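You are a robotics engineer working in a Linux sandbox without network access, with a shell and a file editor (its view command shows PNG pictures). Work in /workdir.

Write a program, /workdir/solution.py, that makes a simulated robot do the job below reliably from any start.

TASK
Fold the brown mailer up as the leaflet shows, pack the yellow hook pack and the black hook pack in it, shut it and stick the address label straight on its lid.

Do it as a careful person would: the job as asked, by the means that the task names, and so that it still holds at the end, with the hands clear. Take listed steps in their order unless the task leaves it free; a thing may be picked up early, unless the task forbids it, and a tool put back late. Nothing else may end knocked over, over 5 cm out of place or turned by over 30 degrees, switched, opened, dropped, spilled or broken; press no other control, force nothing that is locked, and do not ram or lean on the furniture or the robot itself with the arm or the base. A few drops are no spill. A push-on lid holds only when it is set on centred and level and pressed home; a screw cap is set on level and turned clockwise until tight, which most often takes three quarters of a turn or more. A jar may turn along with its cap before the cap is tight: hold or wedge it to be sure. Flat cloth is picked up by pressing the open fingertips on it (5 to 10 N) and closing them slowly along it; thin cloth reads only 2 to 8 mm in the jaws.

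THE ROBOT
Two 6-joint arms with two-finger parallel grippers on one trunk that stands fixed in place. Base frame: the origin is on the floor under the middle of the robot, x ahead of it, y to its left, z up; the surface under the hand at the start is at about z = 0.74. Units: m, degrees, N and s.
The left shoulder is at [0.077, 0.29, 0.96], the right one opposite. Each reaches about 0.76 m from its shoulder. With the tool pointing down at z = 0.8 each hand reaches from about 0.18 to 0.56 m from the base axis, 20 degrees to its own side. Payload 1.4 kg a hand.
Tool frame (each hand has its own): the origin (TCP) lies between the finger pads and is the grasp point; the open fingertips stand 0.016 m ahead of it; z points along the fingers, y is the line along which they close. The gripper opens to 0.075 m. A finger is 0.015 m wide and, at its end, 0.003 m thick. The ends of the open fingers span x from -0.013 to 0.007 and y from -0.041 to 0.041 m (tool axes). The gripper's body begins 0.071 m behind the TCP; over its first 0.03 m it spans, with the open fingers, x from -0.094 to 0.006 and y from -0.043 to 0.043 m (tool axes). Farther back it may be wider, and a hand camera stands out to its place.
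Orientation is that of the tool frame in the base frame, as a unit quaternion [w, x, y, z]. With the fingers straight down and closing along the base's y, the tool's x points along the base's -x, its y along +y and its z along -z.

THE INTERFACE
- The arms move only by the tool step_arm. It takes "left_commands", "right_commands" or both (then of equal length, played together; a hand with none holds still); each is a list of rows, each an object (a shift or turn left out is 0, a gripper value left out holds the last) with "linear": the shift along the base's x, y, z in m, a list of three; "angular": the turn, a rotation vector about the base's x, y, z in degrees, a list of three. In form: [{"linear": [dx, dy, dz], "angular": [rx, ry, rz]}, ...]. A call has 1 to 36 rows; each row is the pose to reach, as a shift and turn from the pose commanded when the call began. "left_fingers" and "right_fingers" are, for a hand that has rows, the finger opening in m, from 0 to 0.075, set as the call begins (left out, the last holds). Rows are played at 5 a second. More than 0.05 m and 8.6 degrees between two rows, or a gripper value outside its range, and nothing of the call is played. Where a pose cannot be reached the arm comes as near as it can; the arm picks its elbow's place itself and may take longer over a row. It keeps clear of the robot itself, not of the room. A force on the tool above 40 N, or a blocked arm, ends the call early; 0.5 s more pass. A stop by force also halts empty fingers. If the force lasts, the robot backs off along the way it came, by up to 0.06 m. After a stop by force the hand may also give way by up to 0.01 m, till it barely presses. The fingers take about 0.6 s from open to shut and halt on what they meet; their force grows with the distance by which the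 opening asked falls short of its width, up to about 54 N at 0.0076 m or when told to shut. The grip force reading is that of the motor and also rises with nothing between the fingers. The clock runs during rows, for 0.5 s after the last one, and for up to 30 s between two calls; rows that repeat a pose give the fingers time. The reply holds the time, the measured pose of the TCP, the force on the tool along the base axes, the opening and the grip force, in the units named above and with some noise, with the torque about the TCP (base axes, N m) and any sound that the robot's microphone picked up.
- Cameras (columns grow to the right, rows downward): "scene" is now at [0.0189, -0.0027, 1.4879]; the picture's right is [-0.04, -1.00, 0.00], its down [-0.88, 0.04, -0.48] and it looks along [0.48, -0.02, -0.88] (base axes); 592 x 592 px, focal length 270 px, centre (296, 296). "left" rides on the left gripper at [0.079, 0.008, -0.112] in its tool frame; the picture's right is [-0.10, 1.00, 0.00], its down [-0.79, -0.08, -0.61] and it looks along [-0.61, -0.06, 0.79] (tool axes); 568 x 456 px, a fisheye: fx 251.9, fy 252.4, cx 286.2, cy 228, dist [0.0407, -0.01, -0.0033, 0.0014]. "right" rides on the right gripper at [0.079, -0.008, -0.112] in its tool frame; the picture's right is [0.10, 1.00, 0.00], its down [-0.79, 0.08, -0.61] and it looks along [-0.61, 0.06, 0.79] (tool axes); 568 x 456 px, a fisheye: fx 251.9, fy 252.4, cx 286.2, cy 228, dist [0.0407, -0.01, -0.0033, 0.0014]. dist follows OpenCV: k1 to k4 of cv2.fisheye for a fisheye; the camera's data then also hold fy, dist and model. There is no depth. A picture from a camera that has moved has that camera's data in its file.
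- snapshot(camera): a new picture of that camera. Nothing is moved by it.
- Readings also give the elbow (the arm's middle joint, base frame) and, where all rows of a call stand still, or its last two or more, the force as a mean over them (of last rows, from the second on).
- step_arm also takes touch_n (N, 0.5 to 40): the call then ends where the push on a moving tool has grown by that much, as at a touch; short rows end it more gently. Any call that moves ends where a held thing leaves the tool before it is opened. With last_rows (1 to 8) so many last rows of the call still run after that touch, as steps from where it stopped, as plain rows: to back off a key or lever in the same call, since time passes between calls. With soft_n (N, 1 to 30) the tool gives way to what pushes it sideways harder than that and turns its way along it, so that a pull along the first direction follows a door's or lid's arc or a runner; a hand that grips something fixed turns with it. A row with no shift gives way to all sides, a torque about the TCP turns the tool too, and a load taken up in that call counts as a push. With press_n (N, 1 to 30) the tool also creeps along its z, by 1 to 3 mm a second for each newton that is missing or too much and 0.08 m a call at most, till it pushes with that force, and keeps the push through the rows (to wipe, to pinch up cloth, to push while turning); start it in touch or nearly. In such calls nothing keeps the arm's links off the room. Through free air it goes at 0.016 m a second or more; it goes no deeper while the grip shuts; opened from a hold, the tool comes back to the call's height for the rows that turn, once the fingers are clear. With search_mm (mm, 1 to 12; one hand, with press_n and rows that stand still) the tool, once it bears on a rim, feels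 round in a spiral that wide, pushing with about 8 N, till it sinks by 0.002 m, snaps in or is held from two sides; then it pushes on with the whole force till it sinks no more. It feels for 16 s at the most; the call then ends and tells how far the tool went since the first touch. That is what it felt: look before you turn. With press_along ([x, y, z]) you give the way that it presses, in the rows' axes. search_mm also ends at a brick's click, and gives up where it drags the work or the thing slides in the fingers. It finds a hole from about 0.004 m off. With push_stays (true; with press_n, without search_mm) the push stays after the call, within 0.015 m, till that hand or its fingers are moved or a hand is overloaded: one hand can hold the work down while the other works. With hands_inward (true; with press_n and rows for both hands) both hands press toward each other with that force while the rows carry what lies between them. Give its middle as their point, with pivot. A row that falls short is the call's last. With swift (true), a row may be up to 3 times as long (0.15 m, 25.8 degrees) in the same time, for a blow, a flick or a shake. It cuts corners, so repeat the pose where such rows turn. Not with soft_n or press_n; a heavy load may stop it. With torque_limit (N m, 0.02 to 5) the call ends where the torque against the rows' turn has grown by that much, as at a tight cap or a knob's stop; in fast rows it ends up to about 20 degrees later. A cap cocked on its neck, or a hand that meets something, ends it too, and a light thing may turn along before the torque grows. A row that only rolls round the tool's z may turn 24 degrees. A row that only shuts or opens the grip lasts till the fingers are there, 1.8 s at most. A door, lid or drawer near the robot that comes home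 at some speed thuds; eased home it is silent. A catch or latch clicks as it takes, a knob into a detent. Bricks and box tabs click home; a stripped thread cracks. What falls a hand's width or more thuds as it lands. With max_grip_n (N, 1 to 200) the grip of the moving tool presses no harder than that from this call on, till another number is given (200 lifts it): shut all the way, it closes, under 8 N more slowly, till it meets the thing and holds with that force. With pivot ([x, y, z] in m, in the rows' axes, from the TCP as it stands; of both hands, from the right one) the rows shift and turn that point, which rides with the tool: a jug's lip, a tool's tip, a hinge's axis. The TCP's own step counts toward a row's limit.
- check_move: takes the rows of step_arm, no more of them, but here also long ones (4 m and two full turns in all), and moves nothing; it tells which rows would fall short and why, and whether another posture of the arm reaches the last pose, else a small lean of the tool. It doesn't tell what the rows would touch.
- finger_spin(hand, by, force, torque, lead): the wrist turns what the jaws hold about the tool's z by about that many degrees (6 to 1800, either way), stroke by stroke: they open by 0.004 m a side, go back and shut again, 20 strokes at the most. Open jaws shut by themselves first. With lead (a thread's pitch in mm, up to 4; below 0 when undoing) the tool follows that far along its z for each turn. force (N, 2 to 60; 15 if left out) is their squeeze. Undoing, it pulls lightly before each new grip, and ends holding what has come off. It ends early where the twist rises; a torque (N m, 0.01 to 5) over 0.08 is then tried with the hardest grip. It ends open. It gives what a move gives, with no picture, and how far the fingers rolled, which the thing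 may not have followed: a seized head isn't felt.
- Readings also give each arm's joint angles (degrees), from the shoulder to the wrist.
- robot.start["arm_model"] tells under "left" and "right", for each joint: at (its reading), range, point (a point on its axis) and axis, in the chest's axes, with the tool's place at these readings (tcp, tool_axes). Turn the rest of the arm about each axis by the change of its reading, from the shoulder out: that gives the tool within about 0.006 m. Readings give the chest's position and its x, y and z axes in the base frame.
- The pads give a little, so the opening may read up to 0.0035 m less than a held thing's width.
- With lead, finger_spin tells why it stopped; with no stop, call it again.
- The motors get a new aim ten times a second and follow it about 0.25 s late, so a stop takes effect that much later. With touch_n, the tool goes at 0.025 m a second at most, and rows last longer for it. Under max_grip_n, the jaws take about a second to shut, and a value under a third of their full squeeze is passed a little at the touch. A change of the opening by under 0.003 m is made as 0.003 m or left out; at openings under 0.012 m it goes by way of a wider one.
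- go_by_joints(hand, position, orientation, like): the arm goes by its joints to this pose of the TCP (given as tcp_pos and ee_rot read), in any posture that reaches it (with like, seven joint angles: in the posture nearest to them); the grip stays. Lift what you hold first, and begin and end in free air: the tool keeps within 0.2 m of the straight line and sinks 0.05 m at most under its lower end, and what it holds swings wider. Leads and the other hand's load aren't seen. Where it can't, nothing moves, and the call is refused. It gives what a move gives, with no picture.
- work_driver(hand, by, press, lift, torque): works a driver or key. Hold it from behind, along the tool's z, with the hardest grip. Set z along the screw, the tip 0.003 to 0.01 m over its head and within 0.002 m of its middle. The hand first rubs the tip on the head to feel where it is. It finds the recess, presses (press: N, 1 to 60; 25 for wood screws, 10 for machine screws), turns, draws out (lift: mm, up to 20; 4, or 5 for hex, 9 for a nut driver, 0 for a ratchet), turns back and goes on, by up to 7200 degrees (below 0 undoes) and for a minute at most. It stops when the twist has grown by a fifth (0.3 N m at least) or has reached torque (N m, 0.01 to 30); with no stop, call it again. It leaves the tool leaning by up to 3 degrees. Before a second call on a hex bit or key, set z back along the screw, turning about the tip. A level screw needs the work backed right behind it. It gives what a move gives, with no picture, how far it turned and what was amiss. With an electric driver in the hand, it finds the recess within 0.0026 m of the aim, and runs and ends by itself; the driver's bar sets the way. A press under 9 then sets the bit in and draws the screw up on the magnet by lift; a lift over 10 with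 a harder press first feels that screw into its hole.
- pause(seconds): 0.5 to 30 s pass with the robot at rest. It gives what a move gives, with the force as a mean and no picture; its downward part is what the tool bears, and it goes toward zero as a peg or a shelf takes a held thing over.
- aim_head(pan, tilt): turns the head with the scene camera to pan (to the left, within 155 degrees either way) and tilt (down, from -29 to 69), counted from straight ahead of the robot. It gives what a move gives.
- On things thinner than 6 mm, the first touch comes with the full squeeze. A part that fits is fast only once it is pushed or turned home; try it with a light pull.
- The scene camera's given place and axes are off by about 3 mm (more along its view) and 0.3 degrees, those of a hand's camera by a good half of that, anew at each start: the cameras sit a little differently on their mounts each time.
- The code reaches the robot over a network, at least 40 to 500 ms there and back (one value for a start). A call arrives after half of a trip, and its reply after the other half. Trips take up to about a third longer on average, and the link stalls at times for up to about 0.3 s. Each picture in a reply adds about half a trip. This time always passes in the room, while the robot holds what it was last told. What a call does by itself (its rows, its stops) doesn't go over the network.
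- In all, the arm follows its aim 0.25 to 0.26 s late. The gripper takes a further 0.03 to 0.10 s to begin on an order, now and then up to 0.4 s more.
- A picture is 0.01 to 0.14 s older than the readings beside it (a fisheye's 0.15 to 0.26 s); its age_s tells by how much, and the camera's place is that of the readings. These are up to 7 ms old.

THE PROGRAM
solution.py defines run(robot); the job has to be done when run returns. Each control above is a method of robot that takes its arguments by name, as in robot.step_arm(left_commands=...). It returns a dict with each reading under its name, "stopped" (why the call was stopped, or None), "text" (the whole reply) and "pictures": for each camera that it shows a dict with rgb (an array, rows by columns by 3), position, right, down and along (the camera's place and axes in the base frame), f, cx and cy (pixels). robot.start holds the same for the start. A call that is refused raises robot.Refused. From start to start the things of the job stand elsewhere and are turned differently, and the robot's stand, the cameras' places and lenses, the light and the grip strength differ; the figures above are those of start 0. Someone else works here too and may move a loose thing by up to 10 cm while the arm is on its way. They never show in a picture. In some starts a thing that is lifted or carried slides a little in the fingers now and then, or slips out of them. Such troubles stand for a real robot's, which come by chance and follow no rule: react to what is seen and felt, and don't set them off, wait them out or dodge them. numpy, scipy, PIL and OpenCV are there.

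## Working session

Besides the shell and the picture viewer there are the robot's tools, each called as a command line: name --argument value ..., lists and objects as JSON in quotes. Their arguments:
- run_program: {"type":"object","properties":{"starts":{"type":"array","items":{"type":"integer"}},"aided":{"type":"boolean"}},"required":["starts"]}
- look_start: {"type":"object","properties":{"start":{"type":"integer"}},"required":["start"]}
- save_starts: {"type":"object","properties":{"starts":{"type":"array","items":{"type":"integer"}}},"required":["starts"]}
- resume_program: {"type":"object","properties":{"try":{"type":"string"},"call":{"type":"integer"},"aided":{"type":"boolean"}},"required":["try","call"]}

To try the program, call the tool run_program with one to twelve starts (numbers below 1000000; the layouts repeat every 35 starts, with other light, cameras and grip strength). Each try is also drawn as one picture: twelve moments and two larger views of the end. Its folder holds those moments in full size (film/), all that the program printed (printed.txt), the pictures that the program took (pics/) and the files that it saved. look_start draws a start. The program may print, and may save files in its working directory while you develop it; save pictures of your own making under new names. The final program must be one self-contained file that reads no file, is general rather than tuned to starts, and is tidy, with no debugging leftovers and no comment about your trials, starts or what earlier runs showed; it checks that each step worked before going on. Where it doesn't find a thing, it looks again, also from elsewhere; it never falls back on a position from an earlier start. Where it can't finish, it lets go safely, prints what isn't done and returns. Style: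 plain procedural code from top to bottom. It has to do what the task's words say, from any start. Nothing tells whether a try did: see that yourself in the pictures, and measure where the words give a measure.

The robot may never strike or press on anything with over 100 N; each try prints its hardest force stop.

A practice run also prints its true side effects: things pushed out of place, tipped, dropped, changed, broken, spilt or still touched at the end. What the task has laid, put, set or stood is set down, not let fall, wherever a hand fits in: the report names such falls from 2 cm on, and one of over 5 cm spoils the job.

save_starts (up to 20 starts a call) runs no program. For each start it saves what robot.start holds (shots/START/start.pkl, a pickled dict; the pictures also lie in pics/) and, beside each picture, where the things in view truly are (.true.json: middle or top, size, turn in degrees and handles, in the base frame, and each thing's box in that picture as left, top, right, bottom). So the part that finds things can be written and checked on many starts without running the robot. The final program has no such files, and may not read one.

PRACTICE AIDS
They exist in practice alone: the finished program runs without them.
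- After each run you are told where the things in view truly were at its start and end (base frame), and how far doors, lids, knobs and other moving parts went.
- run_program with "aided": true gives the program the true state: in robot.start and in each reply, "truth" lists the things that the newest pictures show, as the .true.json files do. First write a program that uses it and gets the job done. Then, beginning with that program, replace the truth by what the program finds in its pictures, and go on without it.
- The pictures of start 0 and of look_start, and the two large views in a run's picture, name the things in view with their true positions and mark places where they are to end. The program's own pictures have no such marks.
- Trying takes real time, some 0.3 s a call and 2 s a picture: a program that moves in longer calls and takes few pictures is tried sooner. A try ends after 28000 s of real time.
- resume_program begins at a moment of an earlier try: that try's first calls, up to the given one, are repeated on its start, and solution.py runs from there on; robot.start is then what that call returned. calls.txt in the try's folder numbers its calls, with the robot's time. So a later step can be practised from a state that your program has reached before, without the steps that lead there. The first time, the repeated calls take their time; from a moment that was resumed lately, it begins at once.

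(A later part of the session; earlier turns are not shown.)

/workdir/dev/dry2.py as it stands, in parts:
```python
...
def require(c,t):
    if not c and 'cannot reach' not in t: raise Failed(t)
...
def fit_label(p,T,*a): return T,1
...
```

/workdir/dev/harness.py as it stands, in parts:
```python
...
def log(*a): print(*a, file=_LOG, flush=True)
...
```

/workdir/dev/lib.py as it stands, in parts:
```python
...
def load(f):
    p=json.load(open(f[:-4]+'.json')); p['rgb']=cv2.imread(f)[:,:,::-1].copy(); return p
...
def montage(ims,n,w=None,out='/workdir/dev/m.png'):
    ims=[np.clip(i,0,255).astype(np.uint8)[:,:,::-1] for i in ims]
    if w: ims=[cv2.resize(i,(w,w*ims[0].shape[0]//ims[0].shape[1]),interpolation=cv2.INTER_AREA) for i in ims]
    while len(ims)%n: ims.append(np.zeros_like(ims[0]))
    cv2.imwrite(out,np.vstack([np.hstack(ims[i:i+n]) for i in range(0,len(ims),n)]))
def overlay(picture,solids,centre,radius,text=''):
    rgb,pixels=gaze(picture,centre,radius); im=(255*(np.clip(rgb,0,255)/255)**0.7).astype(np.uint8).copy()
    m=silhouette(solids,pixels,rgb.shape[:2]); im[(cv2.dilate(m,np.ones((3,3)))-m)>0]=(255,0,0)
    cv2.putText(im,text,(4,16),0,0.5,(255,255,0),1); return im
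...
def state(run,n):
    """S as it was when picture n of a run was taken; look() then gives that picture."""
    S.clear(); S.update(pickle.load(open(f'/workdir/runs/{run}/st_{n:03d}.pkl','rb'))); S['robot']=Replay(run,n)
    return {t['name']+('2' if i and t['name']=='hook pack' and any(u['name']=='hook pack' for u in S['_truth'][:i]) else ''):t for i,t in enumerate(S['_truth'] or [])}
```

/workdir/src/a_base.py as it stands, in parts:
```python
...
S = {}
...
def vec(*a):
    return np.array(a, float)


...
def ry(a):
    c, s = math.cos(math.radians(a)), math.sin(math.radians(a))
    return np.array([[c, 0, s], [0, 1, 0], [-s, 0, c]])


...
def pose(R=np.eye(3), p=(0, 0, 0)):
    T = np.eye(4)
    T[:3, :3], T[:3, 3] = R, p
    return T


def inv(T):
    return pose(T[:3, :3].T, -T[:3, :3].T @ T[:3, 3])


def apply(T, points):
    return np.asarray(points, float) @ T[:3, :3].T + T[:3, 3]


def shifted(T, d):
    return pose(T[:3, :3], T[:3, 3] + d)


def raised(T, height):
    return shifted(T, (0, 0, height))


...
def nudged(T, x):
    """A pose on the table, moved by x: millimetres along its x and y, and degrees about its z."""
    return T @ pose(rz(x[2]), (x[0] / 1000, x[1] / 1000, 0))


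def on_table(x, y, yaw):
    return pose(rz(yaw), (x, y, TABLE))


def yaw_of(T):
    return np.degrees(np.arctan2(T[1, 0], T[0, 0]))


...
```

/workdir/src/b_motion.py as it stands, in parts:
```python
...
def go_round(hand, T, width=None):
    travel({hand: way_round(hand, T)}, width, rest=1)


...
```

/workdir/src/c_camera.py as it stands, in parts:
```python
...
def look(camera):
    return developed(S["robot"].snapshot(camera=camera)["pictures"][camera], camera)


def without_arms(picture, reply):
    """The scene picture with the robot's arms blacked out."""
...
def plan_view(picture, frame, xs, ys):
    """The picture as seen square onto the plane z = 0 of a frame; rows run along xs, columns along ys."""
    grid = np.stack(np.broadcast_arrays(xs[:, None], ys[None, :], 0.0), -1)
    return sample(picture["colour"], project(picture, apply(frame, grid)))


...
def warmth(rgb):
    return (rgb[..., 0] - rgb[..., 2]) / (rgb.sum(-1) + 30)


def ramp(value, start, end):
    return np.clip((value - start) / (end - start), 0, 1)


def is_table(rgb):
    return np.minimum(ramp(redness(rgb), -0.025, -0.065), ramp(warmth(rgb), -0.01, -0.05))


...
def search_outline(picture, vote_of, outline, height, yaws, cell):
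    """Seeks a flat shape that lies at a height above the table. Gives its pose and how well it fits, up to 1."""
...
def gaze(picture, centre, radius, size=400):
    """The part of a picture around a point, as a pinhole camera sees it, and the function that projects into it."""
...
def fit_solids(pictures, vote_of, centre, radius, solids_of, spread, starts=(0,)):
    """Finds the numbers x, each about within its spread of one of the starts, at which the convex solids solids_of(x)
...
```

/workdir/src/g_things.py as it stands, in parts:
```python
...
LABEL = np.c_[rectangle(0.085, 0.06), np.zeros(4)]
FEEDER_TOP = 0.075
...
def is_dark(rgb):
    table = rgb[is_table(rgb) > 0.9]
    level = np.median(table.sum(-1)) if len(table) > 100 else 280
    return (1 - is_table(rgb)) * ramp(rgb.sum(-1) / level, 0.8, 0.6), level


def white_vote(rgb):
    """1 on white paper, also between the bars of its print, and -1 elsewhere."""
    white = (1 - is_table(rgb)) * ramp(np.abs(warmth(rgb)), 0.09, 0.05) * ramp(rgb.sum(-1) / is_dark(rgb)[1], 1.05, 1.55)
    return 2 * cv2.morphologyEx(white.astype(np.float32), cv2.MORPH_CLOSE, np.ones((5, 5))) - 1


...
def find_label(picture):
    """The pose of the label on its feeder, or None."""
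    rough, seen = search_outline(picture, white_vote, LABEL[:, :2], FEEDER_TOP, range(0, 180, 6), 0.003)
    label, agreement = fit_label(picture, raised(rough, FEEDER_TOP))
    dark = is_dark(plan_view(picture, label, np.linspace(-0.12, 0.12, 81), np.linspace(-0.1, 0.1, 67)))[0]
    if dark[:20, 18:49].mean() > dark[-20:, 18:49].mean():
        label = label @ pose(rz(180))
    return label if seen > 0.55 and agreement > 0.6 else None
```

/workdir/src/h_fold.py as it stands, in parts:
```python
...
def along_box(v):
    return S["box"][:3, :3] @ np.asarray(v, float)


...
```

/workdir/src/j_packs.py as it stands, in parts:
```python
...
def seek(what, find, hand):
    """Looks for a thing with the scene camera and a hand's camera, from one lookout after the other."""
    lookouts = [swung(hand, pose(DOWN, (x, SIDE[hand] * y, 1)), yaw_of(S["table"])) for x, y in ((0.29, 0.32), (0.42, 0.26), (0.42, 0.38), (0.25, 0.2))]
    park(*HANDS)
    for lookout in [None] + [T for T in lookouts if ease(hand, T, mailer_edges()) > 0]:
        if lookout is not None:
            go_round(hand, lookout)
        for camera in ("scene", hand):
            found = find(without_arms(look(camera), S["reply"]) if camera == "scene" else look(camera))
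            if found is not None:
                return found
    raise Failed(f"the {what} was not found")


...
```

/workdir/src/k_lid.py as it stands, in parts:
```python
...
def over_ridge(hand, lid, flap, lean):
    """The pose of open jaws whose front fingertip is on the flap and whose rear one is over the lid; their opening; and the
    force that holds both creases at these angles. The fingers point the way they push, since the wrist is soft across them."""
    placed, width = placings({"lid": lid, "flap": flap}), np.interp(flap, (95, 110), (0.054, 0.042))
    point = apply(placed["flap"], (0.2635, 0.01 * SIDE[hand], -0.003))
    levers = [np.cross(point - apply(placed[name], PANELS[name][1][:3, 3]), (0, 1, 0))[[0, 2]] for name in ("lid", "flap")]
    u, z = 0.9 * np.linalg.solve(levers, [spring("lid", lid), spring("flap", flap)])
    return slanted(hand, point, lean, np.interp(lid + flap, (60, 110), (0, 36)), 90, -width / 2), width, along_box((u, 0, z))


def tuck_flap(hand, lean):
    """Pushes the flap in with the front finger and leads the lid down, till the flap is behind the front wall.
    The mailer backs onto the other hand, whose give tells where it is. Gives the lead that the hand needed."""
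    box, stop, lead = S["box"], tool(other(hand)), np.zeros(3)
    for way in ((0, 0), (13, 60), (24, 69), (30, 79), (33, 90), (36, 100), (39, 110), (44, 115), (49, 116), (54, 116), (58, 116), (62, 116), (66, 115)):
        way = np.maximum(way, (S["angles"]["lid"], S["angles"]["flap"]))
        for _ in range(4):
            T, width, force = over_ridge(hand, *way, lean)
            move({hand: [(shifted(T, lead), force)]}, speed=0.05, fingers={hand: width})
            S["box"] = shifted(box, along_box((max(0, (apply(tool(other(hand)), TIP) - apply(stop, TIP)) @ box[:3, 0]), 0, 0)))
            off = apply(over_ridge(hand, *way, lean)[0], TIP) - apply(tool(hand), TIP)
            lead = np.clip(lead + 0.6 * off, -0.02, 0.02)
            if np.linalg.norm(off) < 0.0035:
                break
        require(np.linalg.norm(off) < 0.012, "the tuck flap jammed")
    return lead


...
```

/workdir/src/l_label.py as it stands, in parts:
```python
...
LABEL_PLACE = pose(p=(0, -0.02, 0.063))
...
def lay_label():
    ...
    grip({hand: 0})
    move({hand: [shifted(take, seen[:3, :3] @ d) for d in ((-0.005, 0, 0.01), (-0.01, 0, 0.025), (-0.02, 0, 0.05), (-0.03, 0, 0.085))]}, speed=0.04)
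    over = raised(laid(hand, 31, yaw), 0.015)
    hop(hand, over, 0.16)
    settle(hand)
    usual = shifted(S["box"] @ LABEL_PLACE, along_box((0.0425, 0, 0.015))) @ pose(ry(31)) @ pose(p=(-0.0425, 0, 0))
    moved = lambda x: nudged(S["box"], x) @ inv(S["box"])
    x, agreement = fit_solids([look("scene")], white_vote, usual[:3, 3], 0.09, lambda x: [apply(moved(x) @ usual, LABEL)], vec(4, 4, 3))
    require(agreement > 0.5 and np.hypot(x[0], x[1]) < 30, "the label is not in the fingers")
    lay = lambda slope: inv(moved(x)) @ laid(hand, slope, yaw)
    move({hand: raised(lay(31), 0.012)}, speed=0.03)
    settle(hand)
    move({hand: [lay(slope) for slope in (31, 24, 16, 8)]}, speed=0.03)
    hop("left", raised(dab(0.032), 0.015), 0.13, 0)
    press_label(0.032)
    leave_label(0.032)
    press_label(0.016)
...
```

```bash
cd /workdir && cat > /tmp/t.py <<'EOF'
exec(open('/workdir/dev/lib.py').read())
state('109_start6',401)
ims=[]
for f,c in (('449_scene','scene'),('450_right','right'),('453_right','right'),('456_right','right')):
    ims.append(cv2.resize(load(f'/workdir/runs/109_start6/pics/{f}.png')['rgb'],(450,400)))
montage(ims,4)
print(S['label'][:3,3]*1000 if S['label'] is not None else None, S['table'][:2,3]*1000,S['table size']*1000,S['table colour'],S['gain'])
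EOF
python3 /tmp/t.py; sed -n 20,40p dev/lib.py; grep -n "def is_dark" -A6 src/*.py;  grep -n "def look" -A16 src/c_camera.py
```

```text
None [557.5  80. ] [322.5 545. ] [ 81.5 128.8 123.6] {'scene': array([1., 1., 1.], dtype=float32), 'right': array([1., 1., 1.], dtype=float32), 'left': array([1., 1., 1.], dtype=float32)}
def box_solids():
    pl=placings(); return [apply(S['box']@pl[n],c) for n,(_,_,c) in PANELS.items()]

class Replay:
    def __init__(s,run,n):
        s.run=run; k=sorted(glob.glob(f'/workdir/runs/{run}/st_*.pkl')).index(f'/workdir/runs/{run}/st_{n:03d}.pkl')
        num=lambda f:int(f.split('/')[-1].split('_')[0]); L=sorted(glob.glob(f'/workdir/runs/{run}/pics/*.png'),key=num); s.f=L[len(L)-len(glob.glob(f'/workdir/runs/{run}/st_*.pkl')):][k]
    def snapshot(s,camera): return {'pictures':{camera:load(s.f)}}
def state(run,n):
    """S as it was when picture n of a run was taken; look() then gives that picture."""
    S.clear(); S.update(pickle.load(open(f'/workdir/runs/{run}/st_{n:03d}.pkl','rb'))); S['robot']=Replay(run,n)
    return {t['name']+('2' if i and t['name']=='hook pack' and any(u['name']=='hook pack' for u in S['_truth'][:i]) else ''):t for i,t in enumerate(S['_truth'] or [])}
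src/g_things.py:33:def is_dark(rgb):
src/g_things.py-34-    table = rgb[is_table(rgb) > 0.9]
src/g_things.py-35-    level = np.median(table.sum(-1)) if len(table) > 100 else 280
src/g_things.py-36-    return (1 - is_table(rgb)) * ramp(rgb.sum(-1) / level, 0.8, 0.6), level
src/g_things.py-37-
src/g_things.py-38-
src/g_things.py-39-def white_vote(rgb):
22:def look(camera):
23-    return developed(S["robot"].snapshot(camera=camera)["pictures"][camera], camera)
24-
25-
26-def without_arms(picture, reply):
27-    """The scene picture with the robot's arms blacked out."""
28-    colour = picture["colour"].copy()
29-    for hand in HANDS:
30-        for centre, radius in zip(*arm_balls(hand, read_joints(reply, hand))):
31-            depth = apply(inv(picture["pose"]), centre)[2]
32-            if depth > 0.1:
33-                cv2.circle(colour, [int(c) for c in project(picture, centre)], int(1.15 * radius * picture["f"] / depth), 0, -1)
34-    return dict(picture, colour=colour)
35-
36-
37-def is_seen(rgb):
38-    return cv2.erode((rgb.sum(-1) > 1).astype(np.float32), np.ones((5, 5)))
```

View /workdir/dev/m.png

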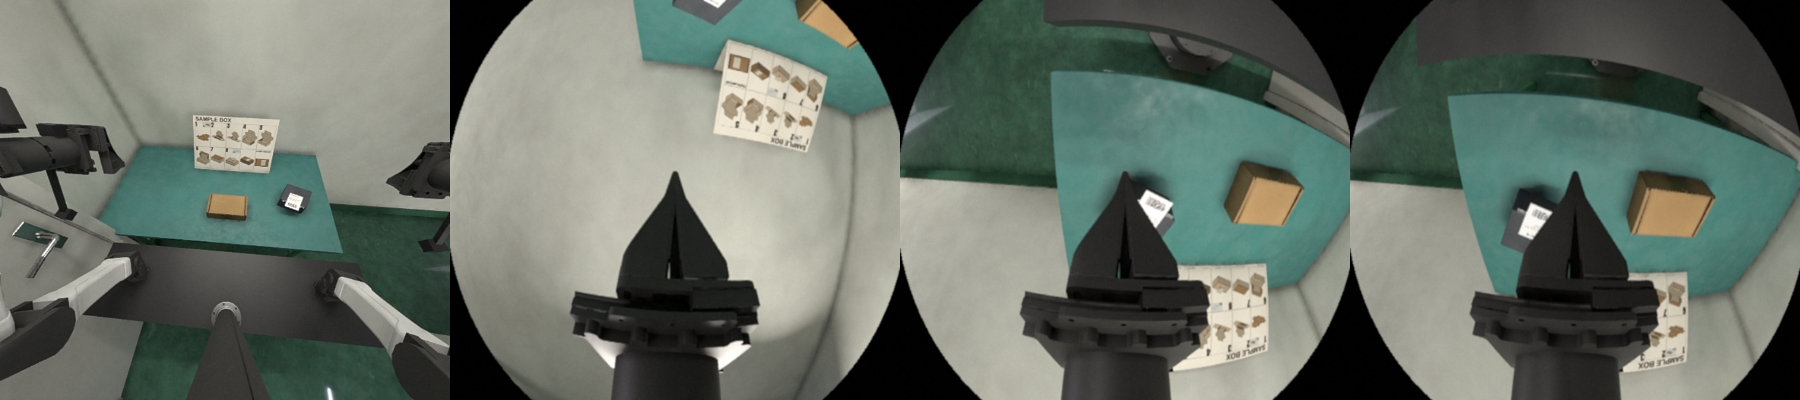

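```bash
cd /workdir && cat > /tmp/t.py <<'EOF'
exec(open('/workdir/dev/lib.py').read())
state('109_start6',401)
p=without_arms(look('scene'),S['reply'])
rough, seen = search_outline(p, white_vote, LABEL[:, :2], FEEDER_TOP, range(0, 180, 6), 0.003)
label, ag = fit_label(p, raised(rough, FEEDER_TOP)); print(rough[:2,3]*1000,yaw_of(rough),seen,ag)
T=on_table(.449,-.262,-22); T=raised(T,FEEDER_TOP)
xs,ys=[np.arange(-s-.02,s+.02,.003) for s in S['table size']]
rgb=plan_view(p,raised(S['table'],FEEDER_TOP),xs,ys); v=white_vote(rgb); print(is_dark(rgb)[1],S['table colour'].sum())
r=plan_view(p,T,np.arange(-.06,.06,.003),np.arange(-.06,.06,.003)); print(r[14:26:3,20].round(),warmth(r)[14:26:3,20].round(3).tolist(),is_table(r)[14:26:3,20])
montage([rgb,np.dstack([127+127*v]*3)],2,500)
EOF
python3 /tmp/t.py; grep -n "def warmth" -A4 src/*.py; grep -n "def is_table" -A6 src/*.py
```

```text
[ 455. -260.] 162.0 0.9036318063735962 0.5474654377880185
312.83667 333.9455
[[168. 169. 167.]
 [229. 232. 232.]
 [246. 249. 248.]
 [231. 232. 229.]] [0.0010000000474974513, -0.004000000189989805, -0.003000000026077032, 0.004000000189989805] [0. 0. 0. 0.]
src/c_camera.py:67:def warmth(rgb):
src/c_camera.py-68-    return (rgb[..., 0] - rgb[..., 2]) / (rgb.sum(-1) + 30)
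src/c_camera.py-69-
src/c_camera.py-70-
src/c_camera.py-71-def ramp(value, start, end):
src/c_camera.py:75:def is_table(rgb):
src/c_camera.py-76-    return np.minimum(ramp(redness(rgb), -0.025, -0.065), ramp(warmth(rgb), -0.01, -0.05))
src/c_camera.py-77-
src/c_camera.py-78-
src/c_camera.py-79-def is_yellow(rgb):
src/c_camera.py-80-    return ramp((np.minimum(rgb[..., 0], rgb[..., 1]) - rgb[..., 2]) / (rgb.sum(-1) + 30), 0.135, 0.175)
src/c_camera.py-81-
```

View /workdir/dev/m.png

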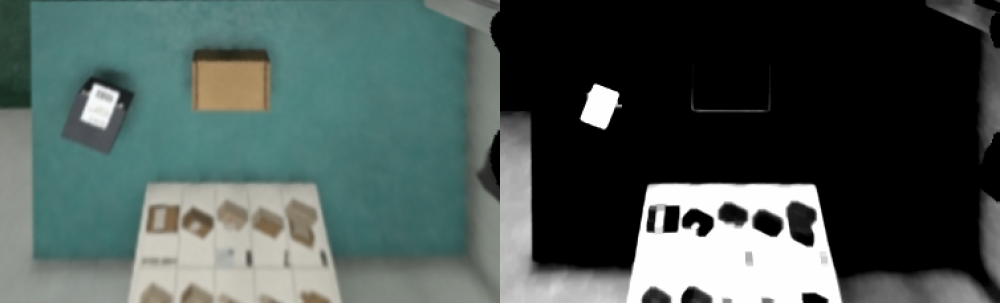

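```bash
cd /workdir && grep -n "def fit_solids" -A36 src/c_camera.py | cut -d- -f2-; cat >> /tmp/t.py <<'EOF'
g,px=gaze(p,label[:3,3],0.09); v=white_vote(g)
print(is_dark(g)[1])
montage([overlay(p,[apply(label,LABEL)],label[:3,3],0.09),np.dstack([127+127*v]*3)],2,400)
EOF
python3 /tmp/t.py | tail -1
```

```text
168:def fit_solids(pictures, vote_of, centre, radius, solids_of, spread, starts=(0,)):
    """Finds the numbers x, each about within its spread of one of the starts, at which the convex solids solids_of(x)
    cover most votes. Also gives how well they then agree with the pictures, from -1 to 1."""
    views = [((vote_of(rgb) * is_seen(rgb)).astype(np.float32), pixels) for rgb, pixels in (gaze(p, centre, radius) for p in pictures)]

    def loss(y, start):
        solids, total = solids_of(start + y * spread), 4 * y @ y
        for vote, pixels in views:
            mask = silhouette(solids, pixels, vote.shape)
            total -= cv2.mean(vote, mask)[0] * cv2.countNonZero(mask)
        return total

    def fit(start):
        y = np.zeros(len(spread))
        for step in (1, -0.6, 0.25):
            y = minimize(loss, y, (start,), "Nelder-Mead", options=dict(
                initial_simplex=y + step * np.vstack([0 * y, np.eye(len(y))]), xatol=0.02, fatol=3, maxfev=60 * len(y))).x
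        return loss(y, start), start + y * spread

    likeliest = sorted(starts, key=lambda start: loss(0 * spread, start))[:3]
    x, agreement = min(map(fit, likeliest), key=lambda found: found[0])[1], []
    for vote, pixels in views:
        mask = silhouette(solids_of(x), pixels, vote.shape)
        inner, outer = cv2.erode(mask, np.ones((15, 15))), cv2.dilate(mask, np.ones((15, 15)))
        clear = np.where(np.abs(vote) > 0.5, np.sign(vote), 0) * (outer - inner) * (2.0 * mask - 1)
        agreement.append(clear.sum() / (np.abs(clear).sum() + 50))
    return x, np.mean(agreement)
304.9937
```

View /workdir/dev/m.png

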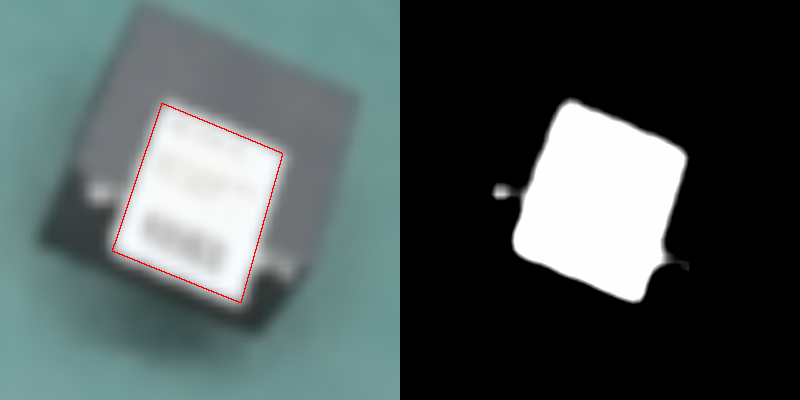

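```bash
cd /workdir && cat > /tmp/t.py <<'EOF'
exec(open('/workdir/dev/lib.py').read())
import re,os
old=white_vote
def new(rgb):
    bright = rgb.sum(-1) / max(np.percentile(rgb.sum(-1), 99), 2 * is_dark(rgb)[1])
    white = (1 - is_table(rgb)) * ramp(np.abs(warmth(rgb)), 0.09, 0.05) * ramp(bright, 0.5, 0.76)
    return 2 * cv2.morphologyEx(white.astype(np.float32), cv2.MORPH_CLOSE, np.ones((5, 5))) - 1
for run in sorted(glob.glob('/workdir/runs/10[5-9]_start*')):
    run=run.split('/')[-1]; L=open(f'/workdir/runs/{run}/log.txt').read()
    hits=re.findall(r'(\d+) (lay_label>seek|stick_label>lay_label) PIC (\w+)',L)[:3]
    out=run
    for n,w,cam in hits:
        t=state(run,int(n)); t=t.get('address label')
        if not t: continue
        p=look(cam); p=without_arms(p,S['reply']) if 'seek' in w and cam=='scene' else p
        if 'seek' in w and cam!='scene': continue
        out+=f' | {w[-4:]} {cam[0]}'
        for white_vote in (old,new):
            if 'seek' in w:
                rough, seen = search_outline(p, white_vote, LABEL[:, :2], FEEDER_TOP, range(0, 180, 6), 0.003); lab,ag=fit_label(p,raised(rough,FEEDER_TOP)); out+=' s%.2f'%seen
            elif cam!='scene': lab,ag=fit_label(p,lab0,2)
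            else:
                usual = shifted(S["box"] @ LABEL_PLACE, along_box((0.0425, 0, 0.015))) @ pose(ry(31)) @ pose(p=(-0.0425, 0, 0))
                moved = lambda x: nudged(S["box"], x) @ inv(S["box"])
                x, ag = fit_solids([p], white_vote, usual[:3, 3], 0.09, lambda x: [apply(moved(x) @ usual, LABEL)], vec(4, 4, 3)); lab=moved(x)@usual
            out+=' a%.2f(%.0f,%.0f,%.1f)'%(ag,*(lab[:2,3]-t['centre'][:2])*1000,(yaw_of(lab)-t['yaw'])%180-90)
        if 'seek' in w: lab0=lab
    if hits: print(out)
EOF
export OMP_NUM_THREADS=1 OPENBLAS_NUM_THREADS=1; python3 /tmp/t.py
```

```text
106_start11 | seek s s0.94 a0.66(-1,7,0.7) s0.93 a0.93(-0,6,0.4) | abel r a0.98(-1,2,0.5) a0.98(-1,2,0.5) | abel s a0.60(1,5,-0.2) a0.64(0,4,-0.6)
106_start15 | seek s s0.92 a0.70(2,-1,-0.2) s0.92 a0.93(2,-2,-0.4) | abel r a0.95(2,-3,0.4) a0.98(2,-2,0.1) | abel s a0.74(2,-1,-0.9) a0.77(2,-1,-0.6)
106_start23 | seek s s0.87 a0.63(-0,4,-1.5) s0.93 a0.95(0,4,-0.3) | abel r a0.90(-2,4,0.4) a0.94(-0,6,0.2) | abel s a0.71(0,2,0.5) a0.81(-1,2,0.5)
106_start6 | seek s s0.90 a0.55(5,2,1.8) s0.89 a0.86(6,2,1.0) | seek s s0.89 a0.52(5,2,0.8) s0.88 a0.87(6,2,0.8)
106_start8 | seek s s0.89 a0.78(-4,4,1.1) s0.88 a0.89(-5,5,0.7) | abel r a0.97(-5,5,0.9) a0.98(-5,5,1.0) | abel s a0.75(-3,3,0.0) a0.74(-3,3,-0.3)
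107_start12 | seek s s0.95 a0.77(12,-3,0.2) s0.94 a0.98(12,-3,-0.3) | abel r a0.97(6,-2,0.3) a0.98(9,-2,0.4) | abel s a0.80(9,-3,-0.3) a0.82(8,-3,0.0)
108_start4 | seek s s0.90 a0.60(-7,4,-1.0) s0.90 a0.88(-7,4,0.1) | abel r a0.96(-6,4,0.5) a0.97(-5,6,0.6) | abel s a0.81(-6,4,0.3) a0.84(-7,4,1.2)
109_start6 | seek s s0.90 a0.55(5,2,1.8) s0.89 a0.87(6,2,0.8) | seek s s0.89 a0.52(5,1,0.8) s0.88 a0.86(6,2,1.0)
```

```bash
cd /workdir && cat > /tmp/e.py <<'EOF'
def rep(f,a,b):
    s=open(f).read(); assert s.count(a)==1,(f,a,s.count(a)); open(f,'w').write(s.replace(a,b))
rep('src/g_things.py','''    white = (1 - is_table(rgb)) * ramp(np.abs(warmth(rgb)), 0.09, 0.05) * ramp(rgb.sum(-1) / is_dark(rgb)[1], 1.05, 1.55)
''','''    bright = rgb.sum(-1) / max(np.percentile(rgb.sum(-1), 99), 2 * is_dark(rgb)[1])
    white = (1 - is_table(rgb)) * ramp(np.abs(warmth(rgb)), 0.09, 0.05) * ramp(bright, 0.5, 0.76)
''')
rep('src/g_things.py','return label if seen > 0.55 and agreement > 0.6 else None','return label if seen > 0.6 and agreement > 0.55 else None')
rep('src/l_label.py','require(agreement > 0.5 and np.hypot','require(agreement > 0.35 and np.hypot')
rep('src/j_packs.py','go_round(hand, lookout)','go_round(hand, lookout, 0.075)')
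rep('src/k_lid.py','(36, 100), (39, 110), (44, 115), (49, 116), (54, 116), (58, 116), (62, 116), (66, 115))','(36, 99), (39, 107), (44, 110), (49, 111), (54, 111), (58, 111), (62, 111), (66, 110))')
rep('src/k_lid.py','np.interp(flap, (95, 110), (0.054, 0.042))','np.interp(flap, (95, 107), (0.054, 0.042))')
EOF
python3 /tmp/e.py; cat > dev/rep.py <<'EOF'
def rep(f,a,b):
    f='/workdir/src/'+f; s=open(f).read(); assert s.count(a)==1,(f,a,s.count(a)); open(f,'w').write(s.replace(a,b))
EOF
cat src/i_walls.py; awk '/===== fold_side_right/{n++} n==1' runs/106_start10/log.txt | cut -c1-190 | grep -A34 -m1 get_under_side
```

```text
# ---------------------------------------------------------------- the ears and the side walls

def fold_back_ear(hand):
    """Reaches behind a back ear, under the lid's wing, and pushes it round till it lies against its wall."""
    name, along = hand + " back ear", -SIDE[hand] * 0.088
    at = lambda angle, radius, *slant, up=0: raised(slanted(hand, on_arc(name, angle, radius, along, 0.0045), *slant), up)
    beside = at(-24, 0.075, 49, 46, 95)
    hop(hand, backed(beside, 0.025), width=0)
    work(hand, [beside, at(-24, 0.05, 49, 46, 95)], speed=0.1)
    bend(hand, name, 0.043, [(angle, along, *slant) for angle, *slant in (
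        (-15, 49, 47, 95), (10, 49, 52, 90), (45, 49, 50, 90), (70, 46, 38, 90), (92, 36, 32, 90), (128, 35, 32, 90), (170, 40, 44, 90))], rest=4)
    work(hand, [at(145, 0.048, 38, 38, 90, up=0.007), at(120, 0.054, 38, 36, 90, up=0.025), at(112, 0.055, 38, 30, 90, up=0.055)])
    S["angles"][name] = 88


def fold_front_ear(hand):
    s, name = SIDE[hand], hand + " front ear"
    hop(hand, slanted(hand, on_arc(name, -18, 0.039, s * 0.092, 0.0045), 50, 15, 90), width=0)
    bend(hand, name, 0.039, [(angle, s * along, lean, pitch, 90) for angle, along, lean, pitch in (
        (-18, 0.092, 50, 15), (75, 0.092, 50, 15), (100, 0.093, 50, 0), (125, 0.097, 45, -10), (166, 0.1, 40, -12))], rest=4)
    work(hand, [slanted(hand, on_arc(name, 110, 0.045, s * 0.1, 0.005), 45, 0, 90), slanted(hand, (-0.01, s * 0.1, 0.09), 45, 10, 90)])
    S["angles"][name] = 88


def right_back_wall(hand):
    """Pushes the back wall upright by the lid."""
    start = np.clip(S["angles"]["back"] - 22, 40, 60)
    yaw = easiest(hand, lambda yaw: [behind_lid(hand, start, 0.084, 70 - start, v, yaw) for v in (0.15, 0.058)], (0, 8, 16))
    go(hand, behind_lid(hand, start, 0.084, 70 - start, 0.15, yaw), 0)
    push_lid(hand, [(start, 0.084, 70 - start, yaw), (78, 0.082, 5, yaw / 2), (100, 0.08, 0)], 3)
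    leave_lid(hand, 72)


def get_under_side(hand, pitch):
    """Tilts the mailer by its front wall, so that a side flap leaves the table, and slips the fingers under the flap."""
    s = SIDE[hand]
    holder, held, force = S["hold"]
    under = lambda v: slanted(hand, (-0.03, s * v, 0.007), 35, pitch)
    hop(hand, raised(under(0.235), 0.02), width=0)
    edge = S["box"] @ pose(p=(0, -s * 0.088, 0))
    move({holder: [(held, (0, 0, -2)), edge @ pose(rx(s * 11)) @ inv(edge) @ held]}, speed=0.08, rest=1)
    move({hand: [raised(under(0.215), 0.008), under(0.19)]}, speed=0.1)
    hinge = S["box"] @ crease_frame("front")
    upright = hinge @ pose(ry(-3)) @ inv(hinge) @ held
    move({holder: [held, (upright, (0, 0, -force))]}, speed=0.08)
    S["hold"] = holder, upright, force
    S["angles"].update({hand + " outer": 11, hand + " top": 8, hand + " inner": 7})
    track()


def roll_side(hand, pitch):
    """Lifts a side flap, rolls it over the ears and pinches it together, so that its tabs come to their slots."""

    def step(outer, top, inner, radius, u, push, lean, pitch, width=0.0):
        panel = placings({hand + " outer": outer, hand + " top": top, hand + " inner": inner})[hand + " inner"]
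        point = apply(panel, (u, SIDE[hand] * (0.1561 + radius), -0.0025))
        return slanted(hand, point, lean, pitch, finger=-width / 2), push * along_box(panel[:3, 2])

    work(hand, [step(15, 2, 2, 0.038, -0.028, 0.2, 42, pitch), step(35, 8, 6, 0.038, -0.025, 0.4, 55, min(pitch, 30)),
                step(50, 11, 9, 0.04, -0.02, 0.5, 62, 25)], speed=0.08)
    work(hand, [step(*way, 25, 0.06) for way in (
        (60, 14, 11, 0.04, -0.015, 0.6, 62), (75, 18, 14, 0.04, -0.015, 0.6, 62), (90, 22, 18, 0.04, -0.015, 0.8, 60),
        (90, 35, 30, 0.04, -0.015, 1, 45), (90, 50, 40, 0.038, -0.015, 1.2, 34))],
        speed=0.07, fingers={hand: 0.06})
    work(hand, [step(90, 68, 55, 0.033, 0, 1.7, 21, 35, 0.046)], speed=0.05, fingers={hand: 0.046})
    work(hand, [step(90, 80, 72, 0.038, 0.015, 1, 6, 46, 0.028)], speed=0.05, fingers={hand: 0.028})
    work(hand, [astride(hand, 0.078)], speed=0.05)
    work(hand, [astride(hand)], speed=0.05, fingers={hand: 0.011}, rest=1)
    grip({hand: 0}, 5, max_grip_n=6)
    require(0.007 < opening(hand) < 0.016, f"the {hand} side wall did not roll over")
    S["angles"].update({hand + " outer": 90, hand + " top": 85, hand + " inner": 95, "back": 88})


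def astride(hand, v=0.085, z=0.024):
    """The pose of jaws that come from the front over a rolled side wall; a little lower, their throat bears on it."""
    return slanted(hand, (0.036, SIDE[hand] * v, z), 0, 52)


def lock_side(hand):
    """Presses on the rolled side wall till its tabs click home. Its ears let it down only with both walls upright,
    so the other hand rights the back wall, which the squeeze then keeps, and takes the front wall again."""
    helper, pressing = other(hand), astride(hand, z=0.017)
    for rightings in range(4):
        work(hand, [(pressing, (0, 0, -7))], rest=3)
        if not S["clicks"] and (rightings or hand == "right"):
            grip({hand: 0.014})
            grip({hand: 0}, 5, max_grip_n=10)
        if S["clicks"] or rightings == 3:
            break
        release()
        step_aside(helper)
        S["hold"] = hand, pressing, 7
        right_back_wall(helper)
        step_aside(helper)
        move({hand: astride(hand, z=0.028)})
        hold_front_wall(helper, angle=91)
    work(hand, [astride(hand)])
    work(hand, [astride(hand), astride(hand, z=0.035), astride(hand, z=0.09)], speed=0.08, fingers={hand: 0.035}, max_grip_n=200)
    release()
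    S["angles"].update(front=90 if S["clicks"] else 52, back=90 if S["clicks"] else 80)
    step_aside(*HANDS)
    require(S["clicks"], f"the tabs of the {hand} side wall did not click home")
    track("lid")


def fold_side(hand):
    """Folds a side's ears in, rolls its flap over them and locks it."""
    if S.get("side") != hand:
        S.update(side=hand, clicks=0)
    if not S["clicks"]:
        place, _ = choose_place(SIDE_POSES) if hand == "left" else choose_place(mirrored(SIDE_POSES) + PACKING_POSES, left=0.19)
        hold_front_wall(other(hand), place)
        track("back")
        pitch = easiest(hand, lambda pitch: [slanted(hand, (-0.03, SIDE[hand] * 0.235, 0.007), 35, pitch)], (30, 35, 25, 20, 15))
        if S["angles"][hand + " outer"] < 25:
            fold_back_ear(hand)
            fold_front_ear(hand)
            if hand == "left":
                right_back_wall(hand)
            get_under_side(hand, pitch)
        else:
            hop(hand, slanted(hand, (-0.03, SIDE[hand] * 0.18, 0.03), 42, pitch), 0.1, 0)
        roll_side(hand, pitch)
        lock_side(hand)


def press_sides():
    """Presses both side walls right down, on their tops."""
    for hand in HANDS:
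        on_top = lambda lean: slanted(hand, (-0.01, SIDE[hand] * 0.081, 0.0645), lean, 22, 90)
        T = on_top(easiest(hand, lambda lean: [raised(on_top(lean), 0.045)], (-8, -3, 3, 10, 20)))
        hop(hand, raised(T, 0.02), 0.11, 0)
        move({hand: [T, (T, (0, 0, -13))]}, speed=0.06, rest=3)
        move({hand: [T, raised(T, 0.04)]})
        step_aside(hand)
180 fold_side>get_under_side L(-57,49,42)d(-3,2,-1)F(2,-1,0)w2.2 |  box-4,+5,+1 t10
181 fold_side>get_under_side R(-30,-190,7)d(1,-3,-1)F(-0,-3,3)w0.0 |  box-3,+6,+1 t10
182 fold_side>get_under_side L(-55,42,33)d(1,-0,1)F(-5,2,10)w2.2 | ro=14 rt=8 ri=8 box-1,+2,+1
183 track>track PIC scene
   track 0.93 box-3,-2,+1 at [387.4  41.4] -4
184 fold_side>roll_side L(-57,39,33)d(1,1,1)F(-2,0,9)w2.2 R(-20,-148,90)d(-2,0,-5)F(-2,-1,-1)w0.0 | ro=50 box-3,-2,+1
185 fold_side>roll_side L(-57,39,33)d(4,15,0)F(1,7,16)w2.2 R(-8,-70,56)d(4,3,7)F(-1,-2,0)w59.5 | ro=90 rt=51 ri=12 box+3,+20,+5
186 fold_side>roll_side L(-57,39,33)d(4,15,1)F(2,6,14)w2.2 R(5,-74,44)d(-1,9,7)F(-4,-2,6)w45.9 | ro=88 rt=98 box+3,+20,+5
187 fold_side>roll_side L(-57,39,33)d(5,14,1)F(1,4,14)w2.2 R(16,-74,31)d(1,16,9)F(-3,-3,6)w27.9 | rbe=90 ri=45 box+3,+19,+5
188 fold_side>roll_side L(-57,39,33)d(6,12,1)F(-2,4,12)w2.2 R(36,-78,24)d(-2,17,6)F(-1,1,4)w27.9 | ri=54 box+4,+15,+4
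189 fold_side>roll_side L(-57,39,33)d(6,12,1)F(-2,5,11)w2.2 R(36,-85,24)d(-1,20,6)F(-1,2,-0)w17.4 | rt=87 ri=78 box+5,+15,+4
190 roll_side>grip R(36,-85,24)d(-1,20,6)F(-1,4,-1)w18.0 |  box+5,+15,+4
FAILED Failed('the right side wall did not roll over') F=91 lfe=90 rfe=90 rbe=90 lo=90 lt=82 li=97 ro=89 rt=86 ri=79 rw=1
191 clear_hands L(-51,50,34)d(-1,2,-2)F(-2,-0,-0)w2.2 |  box+5,+14,+4
192 clear_hands>grip L(-51,50,34)d(0,1,-2)F(-1,-0,0)w22.3 | ri=80 box+9,+8,+3
193 clear_hands L(-52,77,76)d(0,-1,2)F(-3,-2,-2)w22.3 |  box+9,+8,+3
194 clear_hands L(-52,77,100)d(-1,-0,1)F(-1,-2,-3)w22.3 |  box+9,+8,+3
195 park>travel L(-94,273,440)d(1,0,-4)F(-1,0,-4)w22.3 |  box+10,+7,+3
196 clear_hands R(38,-73,31)d(-0,1,0)F(1,-0,-1)w17.7 | rt=85 box+10,+7,+3
197 clear_hands>grip R(38,-73,31)d(0,1,2)F(1,2,-0)w37.5 | rt=82 ri=67 box+10,+6,+3
198 clear_hands R(-2,-76,61)d(-1,1,1)F(3,5,-3)w37.8 | ro=84 rt=69 ri=58 box-17,-3,-5 t5
199 clear_hands R(-2,-76,100)d(-2,1,1)F(0,0,-4)w37.5 | ro=50 rt=55 ri=47 box-16,+18,-3
200 park>travel R(-50,-366,440)d(-0,-0,-2)F(-1,2,-4)w37.5 |  box-16,+18,-3
201 park>travel L(-94,273,440)d(1,-0,-3)F(-0,-0,-2)w22.3 R(-50,-366,440)d(0,-0,-2)F(-1,1,-2)w37.5 |  box-16,+18,-3
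202 track>track PIC scene
   track 0.98 box-4,-1,-0 lid 1/-1 right outer 52/-999 right top 41/-999 right inner 60/-999 at [376.6  60.6] -7
203 hop>travel L(-59,71,74)d(-2,-2,-0)F(-2,-1,2)w40.3 |  box-4,-1,-0
204 pinch_front_wall>pinch L(-58,42,33)d(-1,-2,-1)F(0,1,2)w40.3 |  box-4,-1,-0
205 pinch>grip L(-58,42,33)d(-3,-1,-1)F(1,0,3)w2.2 |  box-5,-1,-0 t1
206 fold_side>hold_front_wall L(-58,42,33)d(-2,-1,-1)F(0,1,4)w2.2 |  box-5,-1,-0 t1
207 fold_side>hold_front_wall L(-58,42,35)d(-2,1,-3)F(-1,1,0)w2.2 R(-0,-210,130)d(-2,-0,-1)F(-2,-1,0)w37.5 |  box-4,+2,+0 t1
208 fold_side>hold_front_wall L(-58,42,33)d(2,-1,1)F(3,-1,11)w2.2 |  box-3,+0,+0 t1
209 track>track PIC scene
   track 0.96 box-4,-1,-0 t1 back 91/90 at [389.2  41.6] -3
210 hop>travel R(-30,-180,30)d(-2,-2,-0)F(-0,1,2)w0.0 |  box-4,-1,-0 t1
```

```bash
cd /workdir && for r in 10 27; do awk '/===== fold_side_right/{n++} n==1' runs/106_start$r/log.txt | grep -E "roll_side|FAILED|track " | cut -c1-170 | sed 's/fold_side>//; s/roll_side//' | tail -n +$([ $r = 10 ] && echo 11 || echo 2) | head -24; echo; done; for r in 4 5 6 8 11 12 15 20 23 26; do for s in left right; do awk "/===== fold_side_$s/{n++} n==1" runs/106_start$r/log.txt | grep -E "fold_side>roll_side" | sed -n 2p | sed -E 's/F\([^)]*\)//g; s/fold_side>roll_side//; s/[LR]\([^)]*\)//g; s/w[0-9.]+//g' | tr '\n' ' '; done; echo; done
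```

```text
190 >grip R(36,-85,24)d(-1,20,6)F(-1,4,-1)w18.0 |  box+5,+15,+4
FAILED Failed('the right side wall did not roll over') F=91 lfe=90 rfe=90 rbe=90 lo=90 lt=82 li=97 ro=89 rt=86 ri=79 rw=1
202 track>track PIC scene
   track 0.98 box-4,-1,-0 lid 1/-1 right outer 52/-999 right top 41/-999 right inner 60/-999 at [376.6  60.6] -7
209 track>track PIC scene
   track 0.96 box-4,-1,-0 t1 back 91/90 at [389.2  41.6] -3
211  L(-59,41,33)d(2,-1,1)F(-0,0,10)w2.2 R(-20,-148,90)d(-0,-0,1)F(-3,-0,2)w0.0 |  box-4,-1,-0 t1
212  L(-59,41,33)d(2,-1,1)F(-0,2,11)w2.2 R(-8,-70,56)d(12,13,27)F(-2,-4,9)w59.8 | ro=87 rt=88 ri=43 box-3,+0,+1
213  L(-59,41,33)d(3,-1,1)F(2,-1,10)w2.2 R(5,-74,44)d(8,21,24)F(-2,1,9)w45.6 | F=88 ri=56 box-2,+1,+1
214  L(-59,41,33)d(3,-1,1)F(1,-1,8)w2.2 R(16,-74,31)d(7,21,17)F(-1,1,5)w27.3 | ri=66 box-2,+1,+1
215  L(-59,41,33)d(2,-1,1)F(-2,-0,7)w2.2 R(36,-78,24)d(3,28,18)F(-5,-1,5)w27.3 | rt=85 box-2,+0,+1
216  L(-59,41,33)d(3,-1,1)F(-2,-0,7)w2.2 R(36,-85,24)d(5,27,17)F(1,6,0)w10.9 | rt=80 ri=70 box-2,+0,+1
217 >grip R(36,-85,24)d(5,22,14)F(0,5,-1)w0.0 |  box-3,+0,-0
FAILED Failed('the right side wall did not roll over') F=88 B=90 lfe=90 rfe=89 rbe=89 lo=90 lt=82 li=97 ro=88 rt=78 ri=72
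229 track>track PIC scene
   track 0.98 box-4,-0,+0 lid 1/-999 right outer 52/-999 right top 42/-999 right inner 60/-999 at [388.    8.9] -8
236 track>track PIC scene
   track 0.97 box-3,-0,+0 back 91/90 at [385.5  38.2] -3
238  L(-56,44,33)d(-1,-2,1)F(-1,-0,6)w2.5 R(-20,-148,90)d(-1,1,1)F(-4,0,1)w0.0 |  box-3,-0,+0
239  L(-56,44,33)d(-0,-1,1)F(1,-1,4)w2.5 R(-8,-70,56)d(12,13,27)F(-3,-3,9)w59.5 | ro=86 rt=83 ri=41 box-4,+1,+0
240  L(-56,44,33)d(0,-1,1)F(2,-0,8)w2.5 R(5,-74,44)d(8,22,24)F(-4,-1,9)w45.3 | ro=89 rt=98 ri=51 box-3,+2,+0
241  L(-56,44,33)d(1,-0,2)F(2,-2,6)w2.5 R(16,-74,31)d(8,22,18)F(-3,-1,6)w27.9 | rt=89 ri=64 box-3,+2,+0
242  L(-56,44,33)d(0,-0,1)F(-3,-0,6)w2.5 R(36,-78,24)d(4,29,18)F(-5,0,5)w27.9 | rt=86 box-3,+2,+0
243  L(-56,44,33)d(0,-1,1)F(-3,0,8)w2.5 R(36,-85,24)d(5,28,16)F(-0,5,-1)w10.9 | rt=81 ri=69 box-3,+1,+0

   track 0.89 box+0,-1,+0 t1 back 91/91 at [370.3 207.1] 12
203 track>track PIC scene
   track 0.88 box+1,-4,+0 at [368.6 208.3] 12
204  L(-47,41,33)d(-4,1,-1)F(-3,0,9)w2.2 R(-20,-148,90)d(-3,-2,-5)F(-4,-2,1)w0.0 | ro=49 box+1,-4,+0
205  L(-47,41,33)d(1,9,-1)F(-2,5,13)w2.3 R(-8,-70,56)d(2,-6,2)F(-2,-5,5)w59.5 | rfe=93 ro=90 rt=70 box+8,+8,+3
206  L(-47,41,33)d(1,9,-0)F(0,4,11)w2.2 R(5,-74,44)d(-1,8,8)F(-2,-1,5)w45.6 | rfe=90 ro=87 rt=95 ri=15 box+8,+8,+3
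207  L(-47,41,33)d(1,9,-0)F(1,2,9)w2.2 R(16,-74,31)d(-3,11,10)F(-5,-3,5)w27.8 | ro=90 rt=99 ri=43 box+8,+8,+3
208  L(-47,41,33)d(2,8,-1)F(-4,2,9)w2.2 R(36,-78,24)d(-6,13,5)F(-5,-5,3)w27.8 | ri=55 box+9,+7,+2
209  L(-47,41,33)d(3,8,-0)F(-2,3,8)w2.2 R(36,-85,24)d(-4,15,5)F(-2,-2,1)w18.0 | rt=86 ri=79 box+10,+7,+3
210 >grip R(36,-85,24)d(-4,15,6)F(-0,2,0)w18.5 |  box+10,+7,+3
FAILED Failed('the right side wall did not roll over') F=91 lfe=90 rfe=90 rbe=90 lo=90 lt=79 li=100 ro=89 rt=86 ri=79 rw=1
222 track>track PIC scene
   track 0.97 box-1,-4,-0 lid 3/-999 right outer 50/-999 right top 42/-999 right inner 58/-999 at [357.8 226. ] 8
229 track>track PIC scene
   track 0.96 box-0,-4,-0 t1 back 91/91 at [372.2 211.4] 12
231  L(-54,40,33)d(1,-0,0)F(-1,-1,9)w2.2 R(-20,-148,90)d(-2,-0,-2)F(-5,-1,1)w0.0 |  box-0,-4,-0 t1
232  L(-54,40,33)d(1,-0,0)F(0,-0,9)w2.2 R(-8,-70,56)d(-0,-7,-5)F(-0,-2,2)w60.0 | ro=67 rt=63 ri=53 box-0,-4,-0
233  L(-54,40,33)d(1,-0,0)F(2,1,10)w2.2 R(5,-74,44)d(-9,5,6)F(-4,-3,7)w47.0 | rfe=116 ro=83 rt=41 ri=77 box-1,-3,+1 t1
234  L(-54,40,33)d(3,2,0)F(5,1,7)w2.3 R(16,-74,31)d(-6,8,24)F(-10,-6,11)w30.4 | ro=89 rt=-1 ri=120 box+4,+4,+5
235  L(-54,40,33)d(5,1,0)F(1,-0,-0)w2.2 R(36,-78,24)d(-8,7,-1)F(-1,0,0)w28.2 | rfe=89 rt=54 ri=105 box+5,-0,+2 !! stopped in row 3 (right hand): the he
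236  L(-54,40,33)d(5,2,0)F(3,0,8)w2.2 R(36,-78,24)d(-5,4,-2)F(-4,-5,3)w28.2 | F=88 box+6,-1,+1
237  L(-54,40,33)d(5,2,0)F(2,1,8)w2.2 R(36,-85,24)d(-0,4,-2)F(3,5,-2)w11.4 | rt=60 ri=117 box+6,-1,+1
238 >grip R(36,-85,24)d(-0,3,-2)F(2,4,-0)w8.9 |  box+6,-1,+1
265 track>track PIC scene

172  d(0,2,4) d(8,-2,5) | lbe=91 lo=90 lt=60 li=24 box+7,-5,-1 240  d(0,0,1) d(1,-2,2) | rfe=90 ro=90 rt=68 ri=12 box+4,-2,+1 
147  d(1,1,0) d(9,-4,9) | B=80 lbe=92 lo=90 lt=52 li=35 box+1,-5,-2 213  d(-2,3,-3) d(1,-4,-1) | ro=90 rt=74 ri=13 box-2,-3,+1 
147  d(1,2,3) d(8,-1,7) | lbe=92 lo=90 lt=51 li=36 box-1,-0,-1 196  d(-0,1,0) d(1,-1,2) | ro=90 rt=67 ri=12 box-5,-1,+0 
147  d(-0,3,-1) d(8,-1,5) | B=83 lbe=91 lo=90 lt=73 li=13 box+8,-1,-0 197  d(-3,3,-3) d(0,-3,2) | rfe=90 ro=90 rt=70 ri=12 box+8,-3,-1 
147  d(0,3,2) d(5,-1,3) | lbe=90 lo=90 lt=63 li=23 box+2,-4,-1 216  d(0,-0,2) d(-1,1,1) | ro=90 rt=66 ri=13 box-1,-2,-1 
136  d(1,4,1) d(7,1,5) | lo=90 lt=64 li=25 box-9,+2,-2 186  d(-0,2,1) d(-2,-3,-2) | ro=90 rt=75 ri=12 box-13,+3,+0 
157  d(0,1,4) d(7,2,6) | B=79 lbe=95 lo=90 lt=63 li=15 box-2,+1,-0 224  d(1,0,2) d(-2,-2,0) | rbe=90 ro=90 rt=71 ri=12 box-4,+1,+0 
152  d(-0,3,2) d(6,-1,6) | lbe=91 lo=90 lt=63 li=24 box+1,-5,+0 202  d(4,12,1) d(1,-1,2) | ro=90 rt=69 ri=12 box+5,+14,+3 
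136  d(-1,3,2) d(4,-1,4) | lbe=92 lo=90 lt=51 li=37 box+3,-3,-1 188  d(-0,4,-1) d(-2,-3,-1) | ro=90 rt=72 ri=12 box-0,-1,+1 
147  d(0,3,2) d(3,-1,2) | lbe=91 lo=90 lt=69 li=17 box-1,+0,-0 182  d(-0,3,-1) d(-2,-1,0) | ro=90 rt=71 ri=12 box-3,+2,-0 
```

```bash
cd /workdir; ls -l --time-style=full-iso runs/10[789]_start*/log.txt | awk '{print $7,$9}'; ls runs/106_start10/st_18* runs/106_start27/st_20*; grep -n "^def work" -A14 src/*.py | cut -d- -f3-; for r in 4 5 6 8 11 12 15 20 23 26 10 27; do grep -A0 "===== fold_side_right\|===== press_sides" runs/106_start$r/log.txt | grep -oE " (B|Lid|rw|lw)=\S+" | tr -d '\n'; awk '/===== fold_side_right/{n++} n==1' runs/106_start$r/log.txt | grep -m1 "  track" | grep -oE "back \S+" | tr '\n' ' '; awk '/===== fold_side_left/{n++} n==1' runs/106_start$r/log.txt | grep  "  track" | grep -m1 -oE "lid \S+" | tr '\n' ' '; echo " <- $r"; done
```

```text
05:53:25.163368409 runs/107_start12/log.txt
06:26:58.299441987 runs/108_start4/log.txt
06:52:04.907497053 runs/109_start6/log.txt
runs/106_start10/st_183.pkl
runs/106_start27/st_203.pkl
src/h_fold.py:54:def work(hand, steps, **options):
    """Moves a hand through poses and forces, while the holding hand pushes the other way."""
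    steps = [step if isinstance(step, tuple) else (step, np.zeros(3)) for step in steps]
    paths = {hand: steps}
    if "hold" in S:
        holder, T, force = S["hold"]
        twist = lambda U, push: np.cross(apply(U, TIP) - apply(T, TIP), push)[2] / STIFFNESS[5]
        paths[holder] = [(hand_pose(apply(T, TIP), *(rz(-twist(U, push)) @ T[:3, [2, 0]]).T), vec(-0.7 * push[0], -0.7 * push[1], -force))
                         for U, push in steps]
    move(paths, **options)


def insist(hand, limit, rest):
    """Pushes harder, up to a limit, till the fingertips are where they are aimed."""
    for _ in range(2):
 lw=11 rw=1 lw=11 rw=2back 91/91 lid 2/-999  <- 4
 lw=11 rw=1 lw=11 rw=1back 90/91 lid 4/-999  <- 5
 lw=12 rw=1 lw=12 rw=1back 89/90 lid 4/-999  <- 6
 lw=13 rw=1 lw=13 rw=1back 90/88 lid -1/-999  <- 8
 lw=13 rw=1 lw=13 rw=1back 89/90 lid 3/-999  <- 11
 lw=12 rw=1 lw=12 rw=1back 91/91 lid 4/-999  <- 12
 lw=9 rw=1 lw=9 rw=1back 90/90 lid 2/-999  <- 15
 lw=12 rw=1 lw=12 rw=1back 90/91 lid 3/-999  <- 20
 lw=12 rw=1 lw=12back 90/90 lid 2/-999  <- 23
 lw=12 rw=1 lw=12 rw=1back 90/88 lid -1/-999  <- 26
 lw=12 rw=1back 90/91 lid 4/-999  <- 10
 lw=13 rw=1 lw=13back 91/91 lid 3/-999  <- 27
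```

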